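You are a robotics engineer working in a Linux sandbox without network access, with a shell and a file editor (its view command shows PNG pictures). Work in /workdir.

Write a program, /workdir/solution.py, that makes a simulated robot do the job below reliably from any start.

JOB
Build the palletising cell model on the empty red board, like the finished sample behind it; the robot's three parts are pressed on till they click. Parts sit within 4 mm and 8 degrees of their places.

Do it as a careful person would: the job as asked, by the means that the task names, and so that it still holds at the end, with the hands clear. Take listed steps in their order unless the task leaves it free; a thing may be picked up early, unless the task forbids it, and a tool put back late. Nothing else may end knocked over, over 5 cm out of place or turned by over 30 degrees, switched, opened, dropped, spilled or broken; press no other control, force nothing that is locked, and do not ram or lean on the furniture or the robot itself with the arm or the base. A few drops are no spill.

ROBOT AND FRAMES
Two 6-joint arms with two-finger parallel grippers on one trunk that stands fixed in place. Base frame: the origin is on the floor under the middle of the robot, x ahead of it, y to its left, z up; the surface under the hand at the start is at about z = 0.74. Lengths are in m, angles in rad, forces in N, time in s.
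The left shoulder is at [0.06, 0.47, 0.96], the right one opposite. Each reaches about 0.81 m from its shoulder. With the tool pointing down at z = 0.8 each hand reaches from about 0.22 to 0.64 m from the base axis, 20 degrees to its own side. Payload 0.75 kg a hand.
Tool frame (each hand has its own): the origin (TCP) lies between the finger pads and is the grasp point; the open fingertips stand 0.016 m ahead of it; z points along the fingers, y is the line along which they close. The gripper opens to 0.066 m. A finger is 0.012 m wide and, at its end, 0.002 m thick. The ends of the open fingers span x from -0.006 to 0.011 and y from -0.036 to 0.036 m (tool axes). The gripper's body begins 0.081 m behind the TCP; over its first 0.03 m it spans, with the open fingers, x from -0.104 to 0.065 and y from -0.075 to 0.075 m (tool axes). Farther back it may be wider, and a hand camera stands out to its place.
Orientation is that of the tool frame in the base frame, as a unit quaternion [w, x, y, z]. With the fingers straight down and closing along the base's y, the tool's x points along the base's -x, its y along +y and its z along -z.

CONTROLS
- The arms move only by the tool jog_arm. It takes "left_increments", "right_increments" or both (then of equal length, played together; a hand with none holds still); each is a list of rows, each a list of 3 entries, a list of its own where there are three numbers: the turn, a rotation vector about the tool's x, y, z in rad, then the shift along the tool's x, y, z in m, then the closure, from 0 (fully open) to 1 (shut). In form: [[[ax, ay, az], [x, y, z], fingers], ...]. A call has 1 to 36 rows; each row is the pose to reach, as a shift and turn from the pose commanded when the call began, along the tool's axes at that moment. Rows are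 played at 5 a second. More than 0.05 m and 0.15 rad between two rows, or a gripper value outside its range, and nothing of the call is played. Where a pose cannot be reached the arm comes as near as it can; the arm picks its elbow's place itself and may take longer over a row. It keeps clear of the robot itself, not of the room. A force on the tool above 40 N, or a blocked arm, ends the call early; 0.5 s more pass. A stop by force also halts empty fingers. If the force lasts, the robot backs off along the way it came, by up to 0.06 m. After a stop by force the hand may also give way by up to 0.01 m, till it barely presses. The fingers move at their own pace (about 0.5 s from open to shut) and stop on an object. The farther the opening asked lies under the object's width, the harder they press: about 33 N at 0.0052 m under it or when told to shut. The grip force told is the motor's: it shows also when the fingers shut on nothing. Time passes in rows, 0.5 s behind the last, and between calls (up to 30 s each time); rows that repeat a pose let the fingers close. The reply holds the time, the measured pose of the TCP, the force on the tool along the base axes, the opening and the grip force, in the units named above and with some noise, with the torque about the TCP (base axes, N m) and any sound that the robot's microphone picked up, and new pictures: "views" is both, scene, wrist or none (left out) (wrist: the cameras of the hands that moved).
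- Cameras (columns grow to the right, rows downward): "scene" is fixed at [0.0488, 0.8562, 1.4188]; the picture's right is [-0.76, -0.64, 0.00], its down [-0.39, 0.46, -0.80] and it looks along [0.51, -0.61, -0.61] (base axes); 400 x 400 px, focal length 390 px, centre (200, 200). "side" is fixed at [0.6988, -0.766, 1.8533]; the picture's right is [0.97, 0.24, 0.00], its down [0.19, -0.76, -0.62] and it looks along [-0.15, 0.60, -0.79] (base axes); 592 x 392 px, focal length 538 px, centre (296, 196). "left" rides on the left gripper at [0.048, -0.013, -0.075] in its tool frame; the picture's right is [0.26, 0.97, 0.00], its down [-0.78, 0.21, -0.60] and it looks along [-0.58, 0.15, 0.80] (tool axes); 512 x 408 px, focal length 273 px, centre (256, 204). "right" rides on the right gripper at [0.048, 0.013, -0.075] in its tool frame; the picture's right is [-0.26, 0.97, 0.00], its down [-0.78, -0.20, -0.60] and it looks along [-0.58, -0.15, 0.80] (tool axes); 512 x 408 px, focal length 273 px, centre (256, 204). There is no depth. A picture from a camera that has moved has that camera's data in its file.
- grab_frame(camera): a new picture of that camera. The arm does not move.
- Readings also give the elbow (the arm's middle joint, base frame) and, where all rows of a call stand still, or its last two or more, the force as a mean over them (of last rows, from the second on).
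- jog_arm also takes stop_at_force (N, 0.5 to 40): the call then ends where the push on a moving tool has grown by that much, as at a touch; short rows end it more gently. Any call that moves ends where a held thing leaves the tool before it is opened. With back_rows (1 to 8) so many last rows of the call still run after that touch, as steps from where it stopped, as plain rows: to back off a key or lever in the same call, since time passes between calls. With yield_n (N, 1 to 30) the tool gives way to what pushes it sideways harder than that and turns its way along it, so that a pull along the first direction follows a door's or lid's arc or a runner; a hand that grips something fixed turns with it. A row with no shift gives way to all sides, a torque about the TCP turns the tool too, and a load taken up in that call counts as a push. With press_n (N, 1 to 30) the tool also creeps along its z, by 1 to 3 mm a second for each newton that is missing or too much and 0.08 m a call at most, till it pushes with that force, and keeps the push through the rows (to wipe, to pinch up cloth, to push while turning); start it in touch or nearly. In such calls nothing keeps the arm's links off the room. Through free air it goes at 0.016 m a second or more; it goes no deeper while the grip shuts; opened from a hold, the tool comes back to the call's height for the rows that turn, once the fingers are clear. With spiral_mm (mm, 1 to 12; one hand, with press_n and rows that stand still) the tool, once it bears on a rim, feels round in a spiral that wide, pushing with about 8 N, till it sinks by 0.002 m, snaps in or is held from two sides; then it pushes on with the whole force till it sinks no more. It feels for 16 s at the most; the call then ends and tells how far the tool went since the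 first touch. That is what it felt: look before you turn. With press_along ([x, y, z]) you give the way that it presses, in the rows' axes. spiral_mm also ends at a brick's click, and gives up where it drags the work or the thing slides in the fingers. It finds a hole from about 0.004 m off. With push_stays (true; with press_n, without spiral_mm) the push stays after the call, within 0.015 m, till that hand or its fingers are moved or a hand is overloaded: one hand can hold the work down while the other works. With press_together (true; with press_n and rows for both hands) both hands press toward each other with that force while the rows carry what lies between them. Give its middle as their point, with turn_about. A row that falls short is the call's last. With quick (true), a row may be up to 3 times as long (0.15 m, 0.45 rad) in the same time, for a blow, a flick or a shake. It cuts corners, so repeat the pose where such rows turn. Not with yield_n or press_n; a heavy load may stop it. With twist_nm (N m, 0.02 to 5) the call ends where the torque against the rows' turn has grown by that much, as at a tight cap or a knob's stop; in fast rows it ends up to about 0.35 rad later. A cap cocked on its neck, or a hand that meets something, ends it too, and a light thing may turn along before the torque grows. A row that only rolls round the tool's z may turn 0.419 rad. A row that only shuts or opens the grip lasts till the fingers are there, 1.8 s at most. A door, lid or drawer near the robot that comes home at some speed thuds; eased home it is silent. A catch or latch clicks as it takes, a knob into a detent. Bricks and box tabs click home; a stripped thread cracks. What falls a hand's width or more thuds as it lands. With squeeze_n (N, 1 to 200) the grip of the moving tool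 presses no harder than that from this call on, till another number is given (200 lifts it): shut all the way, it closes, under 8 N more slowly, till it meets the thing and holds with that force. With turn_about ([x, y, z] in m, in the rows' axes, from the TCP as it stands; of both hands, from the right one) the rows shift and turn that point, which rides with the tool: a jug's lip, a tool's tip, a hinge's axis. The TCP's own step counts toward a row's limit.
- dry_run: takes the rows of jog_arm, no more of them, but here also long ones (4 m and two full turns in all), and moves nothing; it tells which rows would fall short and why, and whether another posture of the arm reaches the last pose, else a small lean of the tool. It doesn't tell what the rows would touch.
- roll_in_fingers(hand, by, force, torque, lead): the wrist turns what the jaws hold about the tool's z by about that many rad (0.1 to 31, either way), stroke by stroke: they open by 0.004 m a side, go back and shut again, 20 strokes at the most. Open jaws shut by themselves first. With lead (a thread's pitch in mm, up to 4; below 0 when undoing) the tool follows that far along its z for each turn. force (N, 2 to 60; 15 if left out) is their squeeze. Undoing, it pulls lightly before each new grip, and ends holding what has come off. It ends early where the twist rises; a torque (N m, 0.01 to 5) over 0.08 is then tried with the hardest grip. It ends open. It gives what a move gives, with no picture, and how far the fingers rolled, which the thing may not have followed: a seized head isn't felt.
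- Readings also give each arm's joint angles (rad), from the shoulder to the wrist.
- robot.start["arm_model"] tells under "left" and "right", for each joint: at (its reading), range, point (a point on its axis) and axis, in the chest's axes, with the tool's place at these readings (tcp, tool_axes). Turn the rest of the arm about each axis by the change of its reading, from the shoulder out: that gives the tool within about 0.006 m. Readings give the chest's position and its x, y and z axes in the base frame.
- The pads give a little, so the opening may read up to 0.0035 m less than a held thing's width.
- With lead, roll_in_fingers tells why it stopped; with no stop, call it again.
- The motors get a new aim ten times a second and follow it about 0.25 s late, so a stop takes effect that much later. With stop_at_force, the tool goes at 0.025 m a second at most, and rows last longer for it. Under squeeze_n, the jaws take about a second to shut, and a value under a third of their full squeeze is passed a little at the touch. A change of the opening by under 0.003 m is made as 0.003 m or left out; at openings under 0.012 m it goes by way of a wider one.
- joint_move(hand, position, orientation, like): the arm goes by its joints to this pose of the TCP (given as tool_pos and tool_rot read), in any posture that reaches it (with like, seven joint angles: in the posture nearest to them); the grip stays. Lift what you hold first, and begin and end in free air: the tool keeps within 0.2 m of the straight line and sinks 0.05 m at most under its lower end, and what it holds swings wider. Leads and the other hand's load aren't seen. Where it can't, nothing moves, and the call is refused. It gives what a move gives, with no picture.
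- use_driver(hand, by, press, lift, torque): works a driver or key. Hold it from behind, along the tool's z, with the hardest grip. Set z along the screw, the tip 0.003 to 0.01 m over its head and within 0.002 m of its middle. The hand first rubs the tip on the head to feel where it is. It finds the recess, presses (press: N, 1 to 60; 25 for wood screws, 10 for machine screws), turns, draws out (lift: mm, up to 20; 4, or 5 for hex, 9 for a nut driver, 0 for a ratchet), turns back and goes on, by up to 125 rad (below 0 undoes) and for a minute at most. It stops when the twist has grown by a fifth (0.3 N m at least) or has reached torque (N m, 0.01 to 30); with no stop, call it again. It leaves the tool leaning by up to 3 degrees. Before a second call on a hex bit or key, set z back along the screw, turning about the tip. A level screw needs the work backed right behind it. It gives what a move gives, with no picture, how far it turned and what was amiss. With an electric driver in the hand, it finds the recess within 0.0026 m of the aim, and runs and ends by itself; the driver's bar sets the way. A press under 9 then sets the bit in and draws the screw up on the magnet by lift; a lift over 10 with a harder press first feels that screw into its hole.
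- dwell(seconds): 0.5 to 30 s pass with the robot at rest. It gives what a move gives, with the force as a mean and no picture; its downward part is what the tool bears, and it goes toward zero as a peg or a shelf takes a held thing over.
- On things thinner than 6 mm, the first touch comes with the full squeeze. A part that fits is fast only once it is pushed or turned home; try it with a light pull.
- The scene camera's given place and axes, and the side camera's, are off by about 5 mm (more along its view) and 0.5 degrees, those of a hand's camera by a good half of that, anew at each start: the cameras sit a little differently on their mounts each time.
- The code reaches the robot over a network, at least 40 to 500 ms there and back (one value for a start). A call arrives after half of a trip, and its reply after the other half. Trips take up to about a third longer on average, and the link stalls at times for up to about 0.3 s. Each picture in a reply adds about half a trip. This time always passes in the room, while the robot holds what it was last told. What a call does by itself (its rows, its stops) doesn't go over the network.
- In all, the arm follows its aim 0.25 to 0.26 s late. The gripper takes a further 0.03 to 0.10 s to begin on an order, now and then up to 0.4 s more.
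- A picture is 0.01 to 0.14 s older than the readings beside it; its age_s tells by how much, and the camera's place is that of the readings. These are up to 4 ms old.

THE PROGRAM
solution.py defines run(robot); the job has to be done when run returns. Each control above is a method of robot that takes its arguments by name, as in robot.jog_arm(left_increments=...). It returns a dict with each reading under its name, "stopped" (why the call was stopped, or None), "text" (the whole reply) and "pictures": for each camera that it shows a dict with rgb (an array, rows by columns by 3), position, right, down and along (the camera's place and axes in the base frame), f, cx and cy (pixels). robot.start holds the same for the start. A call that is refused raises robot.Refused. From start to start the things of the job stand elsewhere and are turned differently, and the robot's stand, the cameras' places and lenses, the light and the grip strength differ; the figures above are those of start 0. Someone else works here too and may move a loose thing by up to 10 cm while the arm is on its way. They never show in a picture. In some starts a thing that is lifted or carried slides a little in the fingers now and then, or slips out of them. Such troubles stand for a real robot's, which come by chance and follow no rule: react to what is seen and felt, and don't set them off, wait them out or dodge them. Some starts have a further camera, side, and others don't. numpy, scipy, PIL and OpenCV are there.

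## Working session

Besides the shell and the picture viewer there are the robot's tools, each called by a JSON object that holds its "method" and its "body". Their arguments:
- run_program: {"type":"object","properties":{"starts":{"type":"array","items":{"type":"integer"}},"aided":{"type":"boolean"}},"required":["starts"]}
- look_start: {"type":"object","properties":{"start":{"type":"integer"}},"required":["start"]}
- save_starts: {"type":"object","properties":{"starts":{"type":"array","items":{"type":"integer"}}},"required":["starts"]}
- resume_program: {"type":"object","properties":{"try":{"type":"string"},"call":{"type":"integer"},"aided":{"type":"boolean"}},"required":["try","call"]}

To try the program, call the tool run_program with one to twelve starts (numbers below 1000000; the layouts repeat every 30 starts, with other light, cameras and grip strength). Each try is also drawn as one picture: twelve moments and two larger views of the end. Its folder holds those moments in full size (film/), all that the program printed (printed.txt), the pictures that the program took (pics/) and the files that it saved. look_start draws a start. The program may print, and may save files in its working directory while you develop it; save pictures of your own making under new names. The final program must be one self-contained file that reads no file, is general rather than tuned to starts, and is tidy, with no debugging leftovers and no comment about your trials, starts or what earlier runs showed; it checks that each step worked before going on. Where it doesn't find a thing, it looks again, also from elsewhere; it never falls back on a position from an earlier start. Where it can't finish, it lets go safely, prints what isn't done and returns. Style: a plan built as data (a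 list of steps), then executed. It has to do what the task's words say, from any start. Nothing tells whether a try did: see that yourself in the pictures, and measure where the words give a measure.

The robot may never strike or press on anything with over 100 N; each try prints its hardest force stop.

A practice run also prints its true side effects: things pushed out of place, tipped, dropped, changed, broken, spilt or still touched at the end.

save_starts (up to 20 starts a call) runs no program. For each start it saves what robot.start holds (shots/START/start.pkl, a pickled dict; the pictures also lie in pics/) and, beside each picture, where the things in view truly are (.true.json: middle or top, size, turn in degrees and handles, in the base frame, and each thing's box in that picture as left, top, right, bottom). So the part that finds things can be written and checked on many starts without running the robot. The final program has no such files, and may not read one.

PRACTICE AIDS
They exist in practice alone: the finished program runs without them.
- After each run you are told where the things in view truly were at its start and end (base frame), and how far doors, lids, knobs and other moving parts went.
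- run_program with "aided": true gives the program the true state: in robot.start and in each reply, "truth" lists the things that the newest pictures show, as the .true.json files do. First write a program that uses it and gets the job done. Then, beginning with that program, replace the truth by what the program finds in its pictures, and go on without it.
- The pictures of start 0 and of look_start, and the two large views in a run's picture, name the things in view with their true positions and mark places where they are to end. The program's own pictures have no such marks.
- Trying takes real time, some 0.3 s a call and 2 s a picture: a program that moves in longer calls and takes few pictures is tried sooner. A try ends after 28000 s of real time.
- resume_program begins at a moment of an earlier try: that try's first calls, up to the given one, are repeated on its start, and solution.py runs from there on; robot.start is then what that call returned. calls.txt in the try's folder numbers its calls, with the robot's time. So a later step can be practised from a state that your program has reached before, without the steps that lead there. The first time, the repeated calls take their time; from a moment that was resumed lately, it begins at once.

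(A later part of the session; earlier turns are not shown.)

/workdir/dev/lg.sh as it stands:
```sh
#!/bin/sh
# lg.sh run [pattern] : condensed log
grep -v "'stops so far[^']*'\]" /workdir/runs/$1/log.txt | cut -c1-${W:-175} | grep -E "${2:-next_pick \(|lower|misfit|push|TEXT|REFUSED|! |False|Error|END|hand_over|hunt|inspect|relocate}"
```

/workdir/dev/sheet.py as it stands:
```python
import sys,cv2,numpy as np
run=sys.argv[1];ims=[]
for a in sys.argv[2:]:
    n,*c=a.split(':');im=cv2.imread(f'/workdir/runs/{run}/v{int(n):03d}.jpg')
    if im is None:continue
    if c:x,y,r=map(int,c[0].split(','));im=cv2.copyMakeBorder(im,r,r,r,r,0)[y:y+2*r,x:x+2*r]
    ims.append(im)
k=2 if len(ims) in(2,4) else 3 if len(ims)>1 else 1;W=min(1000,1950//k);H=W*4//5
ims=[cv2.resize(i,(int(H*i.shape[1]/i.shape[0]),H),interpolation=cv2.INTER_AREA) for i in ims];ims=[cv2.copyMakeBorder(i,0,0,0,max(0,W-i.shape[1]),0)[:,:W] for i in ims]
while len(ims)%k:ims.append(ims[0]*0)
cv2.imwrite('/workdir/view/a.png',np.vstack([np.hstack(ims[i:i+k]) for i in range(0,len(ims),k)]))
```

View /workdir/view/a.png

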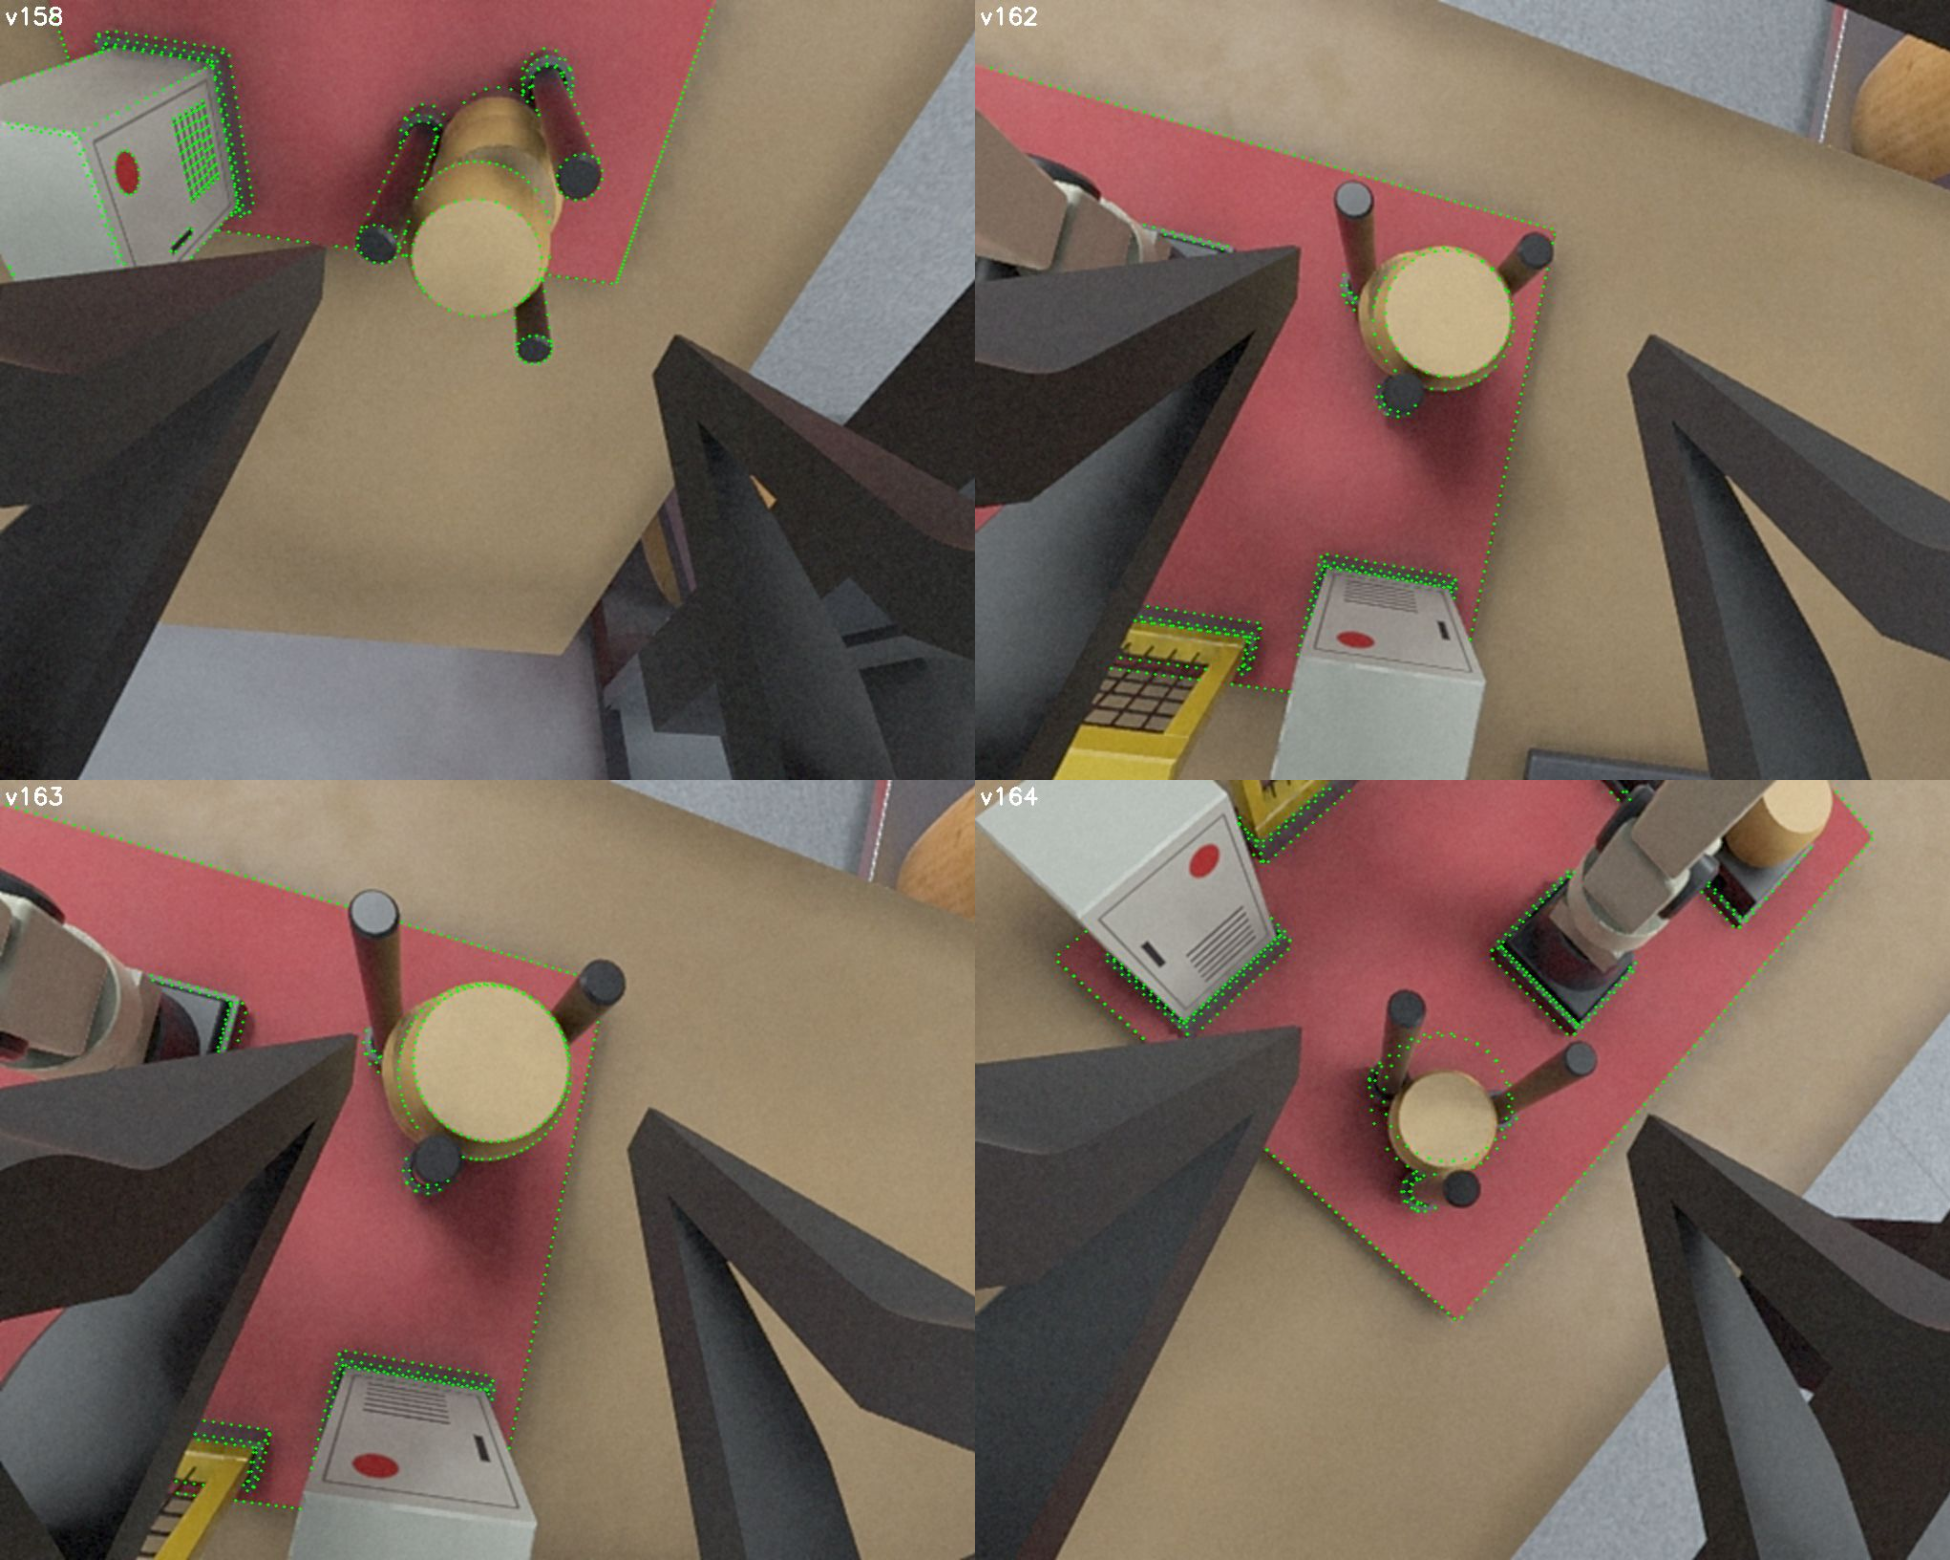

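```bash
cd /workdir; W=200 sh dev/lg.sh 026_start98 "." | awk -F'[[ ]' '$2>=118 && $2<=760' | grep -E "next_pick \(|lower|> put|> pick|TEXT|! |> hand_over| wheel " | cut -c1-170 | head -120
```

```text
[118 245s c36 w316] v30 l wheel True 0.86/0.89 n86 [-0.1 -0.   0.  -0.3  0.1 -0. ] 
[118 245s c36 w316] holds wheel True [-0.4  0.6 -0.   0.7 -0.2 -0. ]
[118 245s c36 w316] < next_pick ('post 3', 'post@[579.4 363.7 798. ]', np.float64(0.6), 'Put')
[118 245s c36 w316] > pick post@[579.4 363.7 798. ] left pad[ 0.  0. 95.] z[ 0.  0. -1.] w10 c0.5
[120 250s c37 w320]  v31 l wheel True 0.80 n44 [-0.   0.1 -2.  -0.6 -0.1 -0.7] 
[124 257s c37 w324]  v32 l wheel True 0.82 n28 [ 0.   0.1  1.3 -0.5  0.3 -0.3] 
[129 266s c38 w333] > put post@[580.1 364.6 846.4]
[146 306s c41 w371]  lower post sunk 11.9/14 doubt 0.29 from [-0.   0.5 18.9] to [-0.4  0.7  2.1] turn [0.2 0.1 0.5] tilt 0
[165 341s c46 w411]  lower post sunk 13.5/14 doubt 0.74 from [-0.2  0.1 19. ] to [-1.5  0.2  0.5] turn [ 0.1  0.1 -0.2] tilt 1
[173 355s c50 w425] < next_pick ('post 1', 'post@[577.1 459.1 798.2]', np.float64(0.6), 'Put')
[173 355s c50 w425] > pick post@[577.1 459.1 798.2] left pad[ 0.  0. 95.] z[-0.  -0.2 -1. ] w10 c0.5
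[184 377s c51 w444] > put post@[577.  462.1 849.4]
[204 419s c54 w488]  lower post sunk 13.5/14 doubt 0.35 from [ 0.1  0.2 18.3] to [-0.  -0.7  0.5] turn [-0.   0.2  0.2] tilt 10
[212 432s c56 w500] < next_pick ('post 2', 'post@[577.9 410.7 798. ]', np.float64(0.5), 'Put')
[212 432s c56 w500] > pick post@[577.9 410.7 798. ] left pad[ 0.  0. 95.] z[ 0.  0. -1.] w10 c0.5
[218 452s c56 w514]  v55 l wheel True 0.76 n44 [-0.   0.  -0.3 -0.4 -0.7 -0.1] 
[226 466s c57 w527] > put post@[579.1 411.8 849.6]
[241 504s c61 w576]  lower post sunk 13.8/14 doubt 0.31 from [ 0.4  0.2 18.4] to [0.2 0.3 0.2] turn [0.  0.1 0.2] tilt 0
[249 516s c62 w587] < next_pick ('pallet', 'pallet@[ 477.  -241.7  747.9]', np.float64(0.4), 'Put')
[249 516s c62 w587] > pick pallet@[ 477.  -241.7  747.9] right pad[ 0.  0. 12.] z[ 0.  0. -1.] w56 c0.1
[266 551s c63 w613] > put pallet@[ 477.5 -240.5  778.2]
[277 582s c65 w648]  lower pallet sunk 3.9/5 doubt 0.43 from [ 0.5 -0.4  9.3] to [ 0.8 -0.2  1.1] turn [ 0.1 -0.1  0.2] tilt 0
[284 594s c68 w661] < next_pick ('pallet wheel 1', 'wheel@[619.2 150.8 752.1]', np.float64(0.7), 'Put')
[284 594s c68 w661] > pick wheel@[619.2 150.8 752.1] left pad[ 0.  0. 13.] z[ 0.3 -0.1 -0.9] w41 c0.4
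[290 613s c69 w673]  v73 l wheel True 0.90 n112 [ 0.   0.1 -0.7 -1.5 -0.1 -0.5] 
[293 618s c69 w677]  v74 l wheel True 0.86 n129 [ 0.   0.1 -0.3 -0.8 -0.  -0.6] 
[300 630s c69 w688]  v75 l wheel True 0.89 n127 [-0.3  1.7  0.2 -0.5 -0.4 -0.6] 
[300 630s c69 w688] > put wheel@[617.1 150.  783.1]
[304 638s c70 w695]  v76 l wheel True 0.92/0.93 n114 [ 0.2 -0.7  0.   0.2  0.1  0.3] 
[306 641s c70 w698]  v77 l wheel True 0.94 n118 [ 0.1 -0.2 -0.1  0.1  0.1  0.1] 
[311 651s c71 w707]  lower wheel sunk -1.6/0 doubt 0.54 from [-0.3 -0.1  3.6] to [-0.2 -0.   1.6] turn [ 0.   0.  -0.1] tilt 21
[314 654s c71 w710]  v78 l wheel True 0.96/0.96 n145 [-0.3  0.1 -0.1  0.1  0.5 -1.5] 
[314 654s c71 w710]  holds wheel True [-0.5  0.2  0.2 -0.1  0.5  0.2]
[319 664s c71 w716] v79 l wheel True 0.97 n102 [-0.1  0.1 -0.1  0.1  0.  -0.2] 
[319 664s c71 w716] holds wheel True [-0.5  0.3  0.1 -0.   0.5  0. ]
[319 664s c71 w716] < next_pick ('pallet wheel 2', 'wheel@[706.9 329.8 752.3]', np.float64(1.4), 'Put')
[319 664s c71 w716] > pick wheel@[706.9 329.8 752.3] left pad[ 0.  0. 13.] z[ 0.4 -0.4 -0.9] w41 c1.0
[323 680s c72 w727]  v80 l wheel True 0.93 n105 [-0.1  0.1  1.  -0.4 -0.6  0.1] 
[328 688s c72 w732]  v81 l wheel True 0.90 n122 [-0.2  0.1  0.3 -0.1 -0.2  0.1] 
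[335 701s c72 w743]  v82 l wheel True 0.95 n128 [-0.7  1.  -0.2  0.  -1.   0.6] 
[335 701s c72 w743] > put wheel@[706.2 328.2 825.6]
[340 717s c73 w758]  v83 l wheel True 0.89/0.90 n116 [-0.  -0.5  0.   0.1 -0.   0.1] 
[342 720s c73 w763]  v84 l wheel True 0.93 n129 [-0.1  0.  -0.   0.  -0.   0. ] 
[350 736s c73 w776]  lower wheel sunk -1.4/0 doubt 0.87 from [0.  0.1 5.2] to [0.  0.6 1.4] turn [ 0.2  0.1 -0.1] tilt 30
[353 739s c73 w779]  v85 l wheel True 0.94/0.94 n143 [-1.6 -0.5 -0.2  0.2  0.4 -1.8] 
[353 739s c73 w779]  holds wheel True [-1.3 -0.4 -0.1  0.1  1.2  0.1]
[358 748s c74 w785] v86 l wheel True 0.98 n106 [ 0.3 -0.   0.   0.1  0.3 -0.4] 
[358 748s c74 w785] holds wheel True [-1.1 -0.5 -0.   0.2  1.4 -0.2]
[358 748s c74 w785] < next_pick ('base', 'base@[ 547.9 -451.   763.5]', np.float64(0.7), 'Put')
[360 755s c74 w790] < next_pick ('base', 'base@[ 547.6 -451.1  763.5]', np.float64(0.7), 'Put')
[360 755s c74 w790] > pick base@[ 547.6 -451.1  763.5] right pad[ 0.  0. 27.] z[-0.3  0.1 -0.9] w40 c0.1
[377 789s c76 w815] > put base@[ 546.9 -449.7  798.4]
[397 846s c80 w876]  lower base sunk 8.5/10 doubt 0.70 from [-0.5  0.3 15.2] to [-0.2 -0.2  1.5] turn [ 0.1 -0.   0.2] tilt 20
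[401 852s c80 w887]   TEXT jog_arm ['heard: snap']
[407 863s c80 w896] < next_pick ('beacon', 'beacon@[581.5 313.3 797.9]', np.float64(1.2), 'Put')
[407 863s c80 w896] > pick beacon@[581.5 313.3 797.9] left pad[ 0.  0. 90.] z[-0.6  0.2 -0.8] w15 c0.5
[425 910s c83 w923] > put beacon@[579.9 313.7 847.6]
[445 964s c85 w972]  lower beacon sunk 12.0/14 doubt 0.76 from [ 0.1  0.4 18.4] to [ 0.8 -1.1  2. ] turn [-0. -0.  0.] tilt 40
[453 980s c89 w988] < next_pick ('cabinet', 'cabinet@[442.5 332.5 783.1]', np.float64(0.1), 'Put')
[453 980s c89 w988] > pick cabinet@[442.5 332.5 783.1] left pad[ 0.  0. 45.] z[ 0.  0. -1.] w32 c0.1
[466 1014s c90 w1008] > put cabinet@[440.5 333.7 814.9]
[479 1051s c94 w1045]  lower cabinet sunk 9.1/10 doubt 0.51 from [-0.3 -0.2 14.8] to [-0.   0.   0.9] turn [-0.1  0.   0.1] tilt 0
[487 1066s c97 w1059] < next_pick ('fence 1', 'fence@[ 639.1 -309.6  788.8]', np.float64(5.1), 'Pass')
[487 1066s c97 w1059] > pick fence@[ 639.1 -309.6  788.8] right pad[34.  0. 75.] z[-0.5  0.  -0.9] w9 c1.2
[501 1102s c98 w1085] > hand_over fence@[ 636.9 -310.4  835.9] pass at [440.  80. 900.] to left pad[-18.   0.  75.] z[ 0.6 -0.  -0.8] w9 c0.1
[518 1148s c101 w1133] > put fence@[484.1  99.2 871.2]
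[533 1192s c103 w1177]  lower fence sunk 9.3/10 doubt 0.55 from [ 0.2  0.2 13.8] to [ 0.1 -0.4  0.7] turn [ 0.1 -0.2 -0.3] tilt 41
[541 1206s c106 w1190] < next_pick ('fence 2', 'fence@[ 604.2 -216.3  788.9]', np.float64(2.5), 'Put')
[541 1206s c106 w1190] > pick fence@[ 604.2 -216.3  788.9] right pad[34. -0. 75.] z[-0.5  0.  -0.9] w9 c1.4
[556 1244s c108 w1216] > put fence@[ 602.  -217.6  835.5]
[577 1298s c110 w1271]  lower fence sunk 9.7/10 doubt 0.87 from [ 0.2  1.  15.9] to [1.6 0.7 0.3] turn [ 0.1 -0.1  0.1] tilt 32
[585 1312s c114 w1289] < next_pick ('fence 3', 'fence@[ 621.8 -262.5  788.8]', np.float64(0.1), 'Put')
[585 1312s c114 w1289] > pick fence@[ 621.8 -262.5  788.8] right pad[18. -0. 75.] z[ 0.  0. -1.] w9 c0.1
[599 1345s c116 w1315] > put fence@[ 618.9 -264.2  834.9]
[614 1381s c118 w1356]  lower fence sunk 8.9/10 doubt 0.64 from [-1.2 -0.7 12.2] to [-0.3  0.6  1.1] turn [-0.2  0.1  0.2] tilt 0
[622 1394s c120 w1376] < next_pick ('upper arm', 'upper arm@[ 332.9 -429.   758. ]', np.float64(4.2), 'Pass')
[622 1394s c120 w1376] > pick upper arm@[ 332.9 -429.   758. ] right pad[ 0.   0.  18.3] z[ 0. -1.  0.] w38 c0.8
[635 1427s c121 w1401] > hand_over upper arm@[ 329.3 -427.5  790.7] pass at [360.  80. 900.] to left pad[-4.  0. 82.] z[ 0.  0. -1.] w20 c0.1
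[652 1471s c125 w1448] > put upper arm@[385.1 104.4 906.7]
[678 1538s c131 w1540]  lower upper arm sunk 9.8/12 doubt 0.69 from [-0.3  0.2 16.5] to [ 0.8 -1.1  2.2] turn [0.1 0.  0.1] tilt 1
[682 1544s c131 w1554]   TEXT jog_arm ['heard: snap']
[688 1556s c132 w1562] < next_pick ('forearm', 'forearm@[ 325.1 -252.4  756.7]', np.float64(5.1), 'Pass')
[688 1556s c132 w1562] > pick forearm@[ 325.1 -252.4  756.7] right pad[48.   0.  40.2] z[-0.5 -0.9  0. ] w15 c2.0
[707 1589s c133 w1579] > hand_over forearm@[ 326.6 -253.7  791. ] pass at [440.  80. 980.] to left pad[ 0.   0.  30.3] z[ 0.2  0.  -1. ] w29 c0.0
[725 1641s c139 w1627] > put forearm@[443.2  71.7 965.5]
[749 1708s c142 w1677]  lower forearm sunk 10.2/12 doubt 0.78 from [-0.2  0.5 16.9] to [-0.6 -1.   1.8] turn [0.1 0.1 0.1] tilt 11
[752 1712s c142 w1683]   TEXT jog_arm ['heard: snap']
```

```bash
cd /workdir; cat src/g_arm.py src/m_scout.py
```

```text
# ---------------------------------------------------------------- moving an arm

SAG = np.array([0, -2.7, -1.0, -10, -5.5, -15]) * 1e-3
PLAY = np.array([2.8, 5.5, 0.5, 2.5, 3.0, 3.5]) * 1e-3
PLAY_UNDER_LOAD = np.array([0, 1.5, 1.1, 0, 0, 0]) * 1e-3
AIM_NOISE = np.array([1.3, 2.0, 3.5, 2.0, 3.0, 2.0]) * 1e-3
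STIFFNESS = np.array([150, 230, 260, 45, 130, 10])
EMPTY = 0.0025
PAD = np.array([0.003, 0.0, 0.008])
WORTH_MOVING = np.array([0.5, 0.8, 1.2, 1.5, 1.5, 2.5]) * 1e-3


def joint_line(start, goal, step):
    return np.linspace(start, goal, int(np.abs(goal - start) @ [1, 1, 0.8, 0.4, 0.4, 0.3] / step) + 2)[1:]


class Arm:
    """One arm. Poses are where the tool truly is; joint play and sag are allowed for."""

    def __init__(self, robot, name, belief):
        self.robot, self.name, self.side = robot, name, SIDES[name]
        self.calibration = Calibration(belief, self.side)
        self.q, self.clicked, self.adrift, self.mishaps = None, False, False, []
        self.lag_state, self.lag_cov = np.zeros((6, 2)), np.tile(np.eye(2) * 0.003 ** 2, (6, 1, 1))
        self.read(robot.start)
        self.closure = 1 - min(self.width / FULL_OPENING, 1.0)
        self.aim = self.q + self.lag(self.q, 0)

    def read(self, reply):
        seven = reply[self.name + "_joint angles"]
        w, x, y, z = reply[self.name + "_tool_rot"]
        self.width, self.force = reply[self.name + "_width"], np.array(reply[self.name + "_contact_force"])
        self.set_reading(pose(Rotation.from_quat([x, y, z, w]).as_matrix(), reply[self.name + "_tool_pos"]),
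                         np.delete(seven, 2), 0.9e-3, 0.6e-3)

    def set_reading(self, T, q, turn_noise, joint_noise):
        weight = np.r_[[1 / turn_noise] * 3, [1 / 0.12e-3] * 3]
        chain = links(self.side, q)
        J = jacobian(chain) * weight[:, None]
        q = q + np.linalg.solve(J.T @ J + np.eye(6) / joint_noise ** 2, J.T @ (weight * twist_between(chain.tool, T)))
        travelled = 0.0 if self.q is None else np.abs(q - self.q) @ [1, 1, 1, 0.5, 0.5, 0.3]
        if travelled > 0.005:
            self.calibration.moved_by(travelled)
            self.lag_cov += np.eye(2) * 0.002 ** 2 * min(1, travelled / 0.3)
        self.q = q

    @property
    def pose(self):
        return self.calibration.tool(self.q)

    @property
    def span(self):
        """The width of what the fingers hold, as the pads give a little."""
        return self.width + 0.0012

    def slopes(self):
        return self.calibration.slopes(self.q)

    def lag(self, q, heading):
        """How far the command has to lead each joint that moves the given way (0: rests mid-play)."""
        torque = weight_torques(links(self.side, q))
        play = PLAY + PLAY_UNDER_LOAD * np.abs(torque) + self.lag_state[:, 1]
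        return SAG * torque + self.lag_state[:, 0] + heading * np.maximum(play, 0.001)

    def learn_lag(self, lead, heading):
        surprise = lead - self.lag(self.q, heading)
        for j in np.flatnonzero(heading):
            h = np.array([1, heading[j]])
            gain = self.lag_cov[j] @ h / (h @ self.lag_cov[j] @ h + AIM_NOISE[j] ** 2)
            self.lag_state[j] += gain * np.clip(surprise[j], -0.01, 0.01)
            self.lag_cov[j] += np.eye(2) * 0.0003 ** 2 - np.outer(gain, h @ self.lag_cov[j])

    def swing(self, goal):
        """Goes straight by the joints to those readings."""
        heading = np.where(np.abs(goal - self.q) > 0.05, np.sign(goal - self.q), 0)
        aim = np.clip(goal + self.lag(goal, heading), JOINT_LOW + 0.005, JOINT_HIGH - 0.005)
        if self.adrift or min(self.q[4] * np.sign(aim[4]), abs(aim[4])) < 0.12:
            self.move_joints(aim)
        self.play([aim] * 3)

    def move_joints(self, aim):
        """Unlike rows, joint moves tell which way the wrist is to bend, and do not build on the last command."""
        for q in joint_line(self.aim, aim, 0.8):
            T = links(self.side, q).tool
            x, y, z, w = Rotation.from_matrix(T[:3, :3]).as_quat().tolist()
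            try:
                reply = self.robot.joint_move(hand=self.name, position=T[:3, 3].tolist(), orientation=[w, x, y, z],
                                              like=np.insert(q, 2, 0).tolist())
            except self.robot.Refused:
                self.play([q])
            else:
                self.adrift = False
                self.finish_move(reply, q, True)

    def finish_move(self, reply, aim, free):
        """Takes in the reply to a move; tells whether the move ran to its end. If a free one did not, that is trouble."""
        self.read(reply)
        reset, short = "now the measured one" in reply["text"], "out of reach" in reply["text"]
        self.aim = self.q if reset else self.q + self.lag(self.q, 0) if short else aim
        self.adrift |= reset or short
        self.clicked |= "snap" in reply["text"]
        if self.closure == 1 and self.width < EMPTY:
            raise Trouble("there is nothing between the fingers")
        if free and (reply["stopped"] or short):
            raise Trouble(reply["stopped"] or "the arm did not get there")
        return not (reply["stopped"] or short)

    def play(self, aims, free=True):
        """Plays commanded joint angles as rows, with more rows where they lie far apart; tells whether all were played."""
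        rows = []
        for a, b in zip([self.aim, *aims], aims):
            span = np.abs(b - a) @ np.linalg.norm(jacobian(links(self.side, (a + b) / 2)).reshape(2, 3, 6), axis=1).T
            rows += list(np.linspace(a, b, int(max(span / [0.14, 0.045])) + 2)[1:])
        for first in range(0, len(rows), 36):
            back, part = inv(links(self.side, self.aim).tool), rows[first:first + 36]
            steps = [back @ links(self.side, aim).tool for aim in part]
            try:
                reply = self.robot.jog_arm(**{self.name + "_increments": [
                    [rotvec(T[:3, :3]).tolist(), T[:3, 3].tolist(), self.closure] for T in steps]})
            except self.robot.Refused as refusal:
                raise Trouble(f"the robot refused a move: {refusal}") from None
            if not self.finish_move(reply, part[-1], free):
                return False
        return True

    def glide(self, target, step=0.012, free=True):
        """Moves the tool straight to the target, and then rests each joint in the middle of its play."""
        start, q, aims = self.pose, self.q, []
        span = twist_between(start, target)
        count = int(min(30, 1 + max(norm(span[3:]) / step, norm(span[:3]) / 0.07)))
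        shares = np.r_[np.arange(1, count) / count, 1 - 0.2 / count, 1]
        heading, anchor = np.zeros(6), self.q
        for share in shares:
            q = self.calibration.joints(blend(start, target, share), q)
            going = np.abs(q - anchor) > WORTH_MOVING
            heading, anchor = np.where(going, np.sign(q - anchor), heading), np.where(going, q, anchor)
            aims.append(q + self.lag(q, heading))
        self.play(aims + [aims[-1]] * 2 + [q + self.lag(q, 0)], free)
        if free:
            self.learn_lag(aims[-1] - self.q, heading)

    def settle(self, target, tolerance, focus=PAD, step=0.012):
        """Glides to the target and corrects till the readings agree, above all at the focus (tool frame)."""
        for _ in range(5):
            miss, turn = apply(target, focus) - apply(self.pose, focus), twist_between(self.pose, target)[:3]
            if norm(np.r_[miss * [1, 1, 0.6], 0.03 * turn]) < tolerance:
                break
            self.glide(target, step)

    def come(self, target, tolerance, focus=PAD):
        """Gets straight above the target, and then comes down to it."""
        offset = apply(self.pose, focus) - apply(target, focus)
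        if norm(offset[:2]) > 0.002 and offset[2] > 0.008:
            self.glide(shifted(target, offset[2] * Z))
        self.settle(target, tolerance, focus)

    def push(self, q, point, force):
        """Aims so far beyond the readings q that the hand, if it is held there, bears on the point with that force."""
        wrench = np.r_[np.cross(point - self.pose[:3, 3], force), force]
        aim = q + self.lag(q, 0) + jacobian(links(self.side, q)).T @ wrench / STIFFNESS
        return self.play([*np.linspace(self.aim, aim, 4)[1:], aim], False)

    def rest(self):
        self.finish_move(self.robot.dwell(seconds=0.5), self.aim, False)

    def grip(self, opening):
        closure = 1 - min(float(opening) / FULL_OPENING, 1.0)
        if closure != self.closure:
            self.closure = closure
            self.play([self.aim] * 3, False)

    def look(self):
        picture = Picture(self.robot.grab_frame(camera=self.name)["pictures"][self.name])
        self.set_reading(picture.camera @ inv(nominal_mount(self.side)), self.q, 0.3e-3, 0.01)
        return picture


# ---------------------------------------------------------------- looking about

SURVEY = np.array([[0.9, 0.5, 0.9, 0, 2.0, -0.5], [0.5, 0.5, 0.9, 0, 1.6, -0.9],
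                   [0.2, 0.3, 1.2, 0, 1.9, -0.2], [-0.1, 0.2, 1.3, 0, 2.0, -0.3]])
LOOKOUTS = np.array([(x, y, TABLE_Z) for x in (0.33, 0.52, 0.72) for y in np.arange(-0.6, 0.61, 0.2)])


def some(points, count=8):
    return points[np.linspace(0, len(points) - 1, count).astype(int)]


class Scout:
    """Decides where to look from, and finds things again that are not where they were."""

    def __init__(self, world):
        self.world = world

    def survey(self):
        world = self.world
        for arm in world.arms:
            arm.grip(FULL_OPENING)
            Mover(world, arm, True).travel(PARK)
        for arm in world.arms:
            first = arm.look()
            for q in SURVEY:
                Mover(world, arm, True).travel(q)
                if arm not in world.cameras:
                    world.mount_camera(arm, [first, arm.look()])
                world.look(arm)
            Mover(world, arm, True).travel(PARK)
        for thing in world.things:
            if thing.lost:
                world.search(thing, world.views)
        self.hunt([thing for thing in world.things if thing.lost])

    def go_to_see(self, arms, points, blind=False, **wishes):
        """Sends the free arm that gets the best view of the points there; tells which, or None."""
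        movers = [Mover(self.world, arm, blind) for arm in arms if not self.world.riders(arm)]
        _, q, mover = min([(*mover.outlook(points, **wishes), mover) for mover in movers],
                          key=lambda option: option[0], default=(0, None, None))
        if q is None:
            return None
        mover.travel(q, len(arms) > 1)
        mover.arm.grip(FULL_OPENING)
        return mover.arm

    def views_of(self, thing, arms, count, dip=40 * DEG):
        """Pictures of the thing from so many sides, each taken when it is asked for."""
        eyes = []
        for _ in range(count):
            arm = self.go_to_see(arms, some(apply(thing.pose, thing.kind.load)), but=[thing], earlier=eyes, dip=dip)
            if arm:
                eyes.append(self.world.cameras[arm].pose[:3, 3])
                yield self.world.look(arm)

    def hunt(self, things, near=None):
        """Looks for lost things all over the table, beginning near a place, till they are found."""
        world, views = self.world, []
        places = LOOKOUTS if near is None else [near, near, *sorted(LOOKOUTS, key=lambda place: norm(place - near))]
        for place in places:
            if not any(thing.lost for thing in things):
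                break
            eyes = [view.pose[:3, 3] for view in views if view.sees(place, world.scene())]
            if len(eyes) < 2:
                arm = self.go_to_see(world.arms, (place + 0.01 * Z)[None], True, earlier=eyes, distance=0.3, dip=65 * DEG)
                if arm:
                    views.append(world.look(arm))
                    self.take_bearings(views[-1])
                    for thing in things:
                        if thing.lost:
                            world.search(thing, views[-1:])

    def take_bearings(self, view, but=None):
        """Learns how the camera lies from the largest known things in its picture."""
        world = self.world
        marks = [thing for thing in world.things if thing.known and not thing.parent and thing is not but
                 and thing.kind.name != "sample" and view.shows(thing, 0.1 if thing is world.board else 0.6)
                 and norm(thing.middle - view.pose[:3, 3]) < 0.22 + 3 * thing.kind.shape.radius]
        for thing in sorted(marks, key=lambda thing: -thing.kind.shape.radius)[:2]:
            world.sight(thing, view, thing.disturbed)

    def relocate(self, thing, view):
        """Searches the picture for a thing that did not show at its place; tells whether it was found."""
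        thing.lost = True
        found = self.world.search(thing, [view])
        thing.lost = False
        return found

    def expect(self, view, thing):
        """Brings the thing up to date from the picture and tells whether it showed; trouble if it lies quite otherwise."""
        world = self.world
        middle, before, carrier = thing.middle, thing.pose, thing.parent if isinstance(thing.parent, Thing) else None
        self.take_bearings(view, carrier or thing)
        if carrier and world.sight(carrier, view, True) is False:
            self.relocate(carrier, view)
        seen = world.sight(thing, view, True)
        if seen is False and not thing.parent:
            seen = self.relocate(thing, view)
        thing.turn_right_way()
        if norm(middle - thing.middle) > 0.025 or norm(twist_between(before, thing.pose)[:3]) > 35 * DEG:
            raise Trouble(f"the {thing.kind.name} does not lie as it seemed to")
        return seen

    def confirm(self, thing, arms):
        """Looks for the thing from other sides till it shows. If it does not, it is lost, or its rack is."""
        rack = thing.parent if thing.parent is not self.world.board else None
        if rack:
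            rack.disturbed = True
        if not any(self.expect(view, thing) for view in self.views_of(thing, arms, 2)):
            self.world.lose(*((rack, False) if rack and rack.disturbed else (thing, thing.parent is not None)))
            raise Trouble(f"the {thing.kind.name} is not where it was")
        return True

    def check_round(self, view, point, but):
        """Makes sure that the loose things near the point are where they were."""
        for thing in self.world.things[2:]:
            if (thing.known and not thing.parent and thing not in but and view.shows(thing, 0.7)
                    and norm((thing.middle - point)[:2]) < 0.14 + thing.kind.shape.radius
                    and self.world.sight(thing, view, True) is False):
                self.relocate(thing, view)

    def inspect(self, thing):
        """Looks at the thing from several sides, till it is sure which way round it lies."""
        seen = False
        for view in self.views_of(thing, self.world.arms, 5, (70 if thing.kind.name == "base" else 40) * DEG):
            seen |= bool(self.expect(view, thing))
            if thing.way_known:
                return
        thing.evidence[0] += SURE_WAY
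        if not seen:
            self.world.lose(thing)
            raise Trouble(f"the {thing.kind.name} is not where it was")
```

```bash
cd /workdir; W=200 sh dev/lg.sh 026_start98 "." | awk -F'[[ ]' '$2>=129 && $2<=250' | grep -vE " board |rack" | cut -c1-150 | head -70; python dev/sheet.py 026_start98 36 38 39 40 41 43 49 52 58
```

```text
[129 266s c38 w333]  v33 l post True 0.98 n49 [-0.5 -0.2  0.1  0.7 -0.9  0.2] 
[129 266s c38 w333] > put post@[580.1 364.6 846.4]
[133 276s c39 w343]  way v34 cabinet edge [-42.6] col [-103.1]
[133 276s c39 w343]  v34 l cabinet True 0.96 n103 [ 0.  -0.1 -0.   0.9  0.2  0.5] [-324.8]
[133 276s c39 w343]  v34 l post True 0.98 n57 [ 0.2 -0.  -0.1  0.1  0.3 -0.1] 
[136 282s c40 w349]  v35 l post True 0.67/0.67 n62 [ 0.1 -0.  -0.1 -0.   0.2  0. ] 
[139 293s c40 w357]  v36 r post True 0.94 n109 [-0.1 -0.2 -0.2 -1.1  1.   0.2] 
[143 299s c41 w364]  v37 r post True 0.94 n100 [ 0.1  0.   0.4 -0.4  0.8 -0.2] 
[144 299s c41 w365]  v38 l post True 0.64/0.68 n65 [ 0.  -0.  -0.1  0.1  0.1 -0. ] 
[146 306s c41 w371]  lower post sunk 11.9/14 doubt 0.29 from [-0.   0.5 18.9] to [-0.4  0.7  2.1] turn [0.2 0.1 0.5] tilt 0
[146 306s c41 w371]  > ease post@[377.7 166.8 808.3]
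[149 309s c44 w378]  v39 r post True 0.92/0.96 n73 [-1.4  0.2  1.   0.8  1.8 -0.3] 
[150 309s c45 w381]  v40 l post False 0.22/0.34 n54 [0. 0. 0. 0. 0. 0.] 
[150 309s c45 w381]  holds post False [-1.4  0.2  0.8  0.6  2.1  1.8]
[152 316s c45 w384]  take width 8.6 pad off [0.8 0.2 0.2] tilt 1
[154 319s c45 w388]  v41 l post True 0.59 n59 [ 0.5  1.9 -0.5 -1.4 -1.  -1.5] 
[155 323s c46 w393]  > move_joints
[160 330s c46 w399]  v42 r post True 0.97 n91 [-0.3 -0.6  0.4  1.9 -1.1 -0.1] 
[165 341s c46 w411]  lower post sunk 13.5/14 doubt 0.74 from [-0.2  0.1 19. ] to [-1.5  0.2  0.5] turn [ 0.1  0.1 -0.2] tilt 1
[165 341s c46 w411]  > ease post@[376.4 166.4 806.6]
[168 344s c49 w418]  v43 r post True 0.95/0.95 n74 [-0.2  0.6 -0.3  1.6  0.3 -1. ] 
[169 344s c49 w420]  v44 l post True 0.62/0.64 n68 [ 0.3 -0.5 -0.3  0.4  0.2  0.5] 
[169 344s c49 w420]  holds post True [-0.   0.6 -0.5  0.5  0.1  0.1]
[173 355s c49 w425] > next_pick
[173 355s c50 w425] < next_pick ('post 1', 'post@[577.1 459.1 798.2]', np.float64(0.6), 'Put')
[173 355s c50 w425] > pick post@[577.1 459.1 798.2] left pad[ 0.  0. 95.] z[-0.  -0.2 -1. ] w10 c0.5
[175 361s c50 w430]  v45 l post True 0.87 n19 [ 0.2  0.   0.   0.  -0.1  0.1] 
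[178 366s c50 w433]  v46 l post True 0.81 n40 [ 0.1  0.   0.  -0.2 -0.3  0.2] 
[181 372s c50 w438]  take width 8.6 pad off [ 0.3 -1.4  0.4] tilt 10
[184 377s c51 w444]  v47 l post True 0.86 n48 [-0.1  0.   0.1 -0.2 -0.1  0.4] 
[184 377s c51 w444] > put post@[577.  462.1 849.4]
[188 388s c52 w454]  way v48 cabinet edge [-0.] col [0.]
[188 388s c52 w454]  v48 l cabinet True 0.99 n119 [ 0.   0.1 -0.  -0.   1.1  0.6] [-324.8]
[188 388s c52 w455]  v48 l post True 0.95 n48 [-0.  -0.1 -0.   0.1  0.   0.5] 
[192 397s c53 w464]  > move_joints
[197 406s c53 w474]  v50 r post True 0.94 n42 [ 0.  -0.   0.   0.1 -0.   1.2] 
[200 410s c54 w479]  v51 r post True 0.96 n56 [ 0.1  0.1  0.2 -0.1  0.2 -0.4] 
[201 410s c54 w481]  v52 l post True 0.64 n26 [-0.2  0.   0.1 -0.  -0.1  0.1] 
[204 419s c54 w488]  lower post sunk 13.5/14 doubt 0.35 from [ 0.1  0.2 18.3] to [-0.  -0.7  0.5] turn [-0.   0.2  0.2] tilt 10
[204 419s c54 w488]  > ease post@[417.5 190.3 806.6]
[207 422s c55 w494]  v53 r post True 0.95/0.94 n37 [-0.2 -0.   0.1  0.3 -0.  -0. ] 
[208 422s c55 w495]  v54 l post True 0.56/0.75 n31 [ 0.1 -0.2  0.2  0.3  0.2 -0.8] 
[208 422s c55 w495]  holds post True [-0.1 -0.2  0.1  0.1 -0.4  0.6]
[212 432s c55 w500] > next_pick
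[212 432s c56 w500] < next_pick ('post 2', 'post@[577.9 410.7 798. ]', np.float64(0.5), 'Put')
[212 432s c56 w500] > pick post@[577.9 410.7 798. ] left pad[ 0.  0. 95.] z[ 0.  0. -1.] w10 c0.5
[218 452s c56 w514]  v55 l post True 0.74 n43 [ 0.  -0.1  0.  -0.1  0.  -0. ] 
[218 452s c56 w514]  v55 l wheel True 0.76 n44 [-0.   0.  -0.3 -0.4 -0.7 -0.1] 
[221 457s c56 w517]  v56 l post True 0.76 n66 [ 0.   0.1 -0.  -0.3 -0.1 -0.1] 
[223 461s c57 w520]  take width 8.6 pad off [-0.   0.1 -0.4] tilt 0
[226 466s c57 w527]  v57 l post True 0.98 n62 [-0.3 -0.2 -0.   0.3 -0.5  0.1] 
[226 466s c57 w527] > put post@[579.1 411.8 849.6]
[228 472s c58 w533]  way v58 cabinet edge [-116.2] col [-121.1]
[228 472s c58 w533]  v58 l cabinet True 0.95 n128 [ 0.  -0.  -0.   0.   0.1  0.1] [-441.]
[228 472s c58 w534]  v58 l post True 0.80/0.82 n61 [ 0.1  0.  -0.1  0.   0.1 -0.4] 
[230 476s c59 w540]  way v59 cabinet edge [-54.] col [-375.7]
[230 476s c59 w540]  v59 l cabinet True 0.95 n128 [-0.   0.  -0.  -0.  -0.1 -0.1] [-495.]
[230 476s c59 w541]  v59 l post True 0.69/0.72 n63 [-0.  -0.   0.2 -0.3  0.2  0.4] 
[233 488s c60 w554]  v60 r post True 1.00 n71 [-0.  -0.   0.1 -0.1  0.  -0.1] 
[237 495s c60 w563]  v61 r post True 0.99 n54 [0.  0.  0.  0.3 0.  0. ] 
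[238 495s c61 w565]  way v62 cabinet edge [-45.2] col [-262.2]
[238 495s c61 w565]  v62 l cabinet True 0.96 n114 [ 0.   0.  -0.   0.1 -0.1  0.1] [-540.2]
[238 495s c61 w566]  v62 l post True 0.67/0.74 n65 [ 0.  -0.   0.2 -0.   0.1  0. ] 
[241 504s c61 w576]  lower post sunk 13.8/14 doubt 0.31 from [ 0.4  0.2 18.4] to [0.2 0.3 0.2] turn [0.  0.1 0.2] tilt 0
[241 504s c61 w576]  > ease post@[376.2 213.6 806.3]
[244 508s c62 w581]  v63 r post True 0.98/0.96 n39 [-0.2  0.1  0.1  0.3  0.1 -0. ] 
[245 508s c62 w582]  v64 l post True 0.71 n66 [ 0.1 -0.3 -0.4  0.5  0.4  0.4] 
[245 508s c62 w582]  holds post True [-0.1 -0.3 -0.5  0.9  0.6  0.8]
[249 516s c62 w587] > next_pick
[249 516s c62 w587] < next_pick ('pallet', 'pallet@[ 477.  -241.7  747.9]', np.float64(0.4), 'Put')
```

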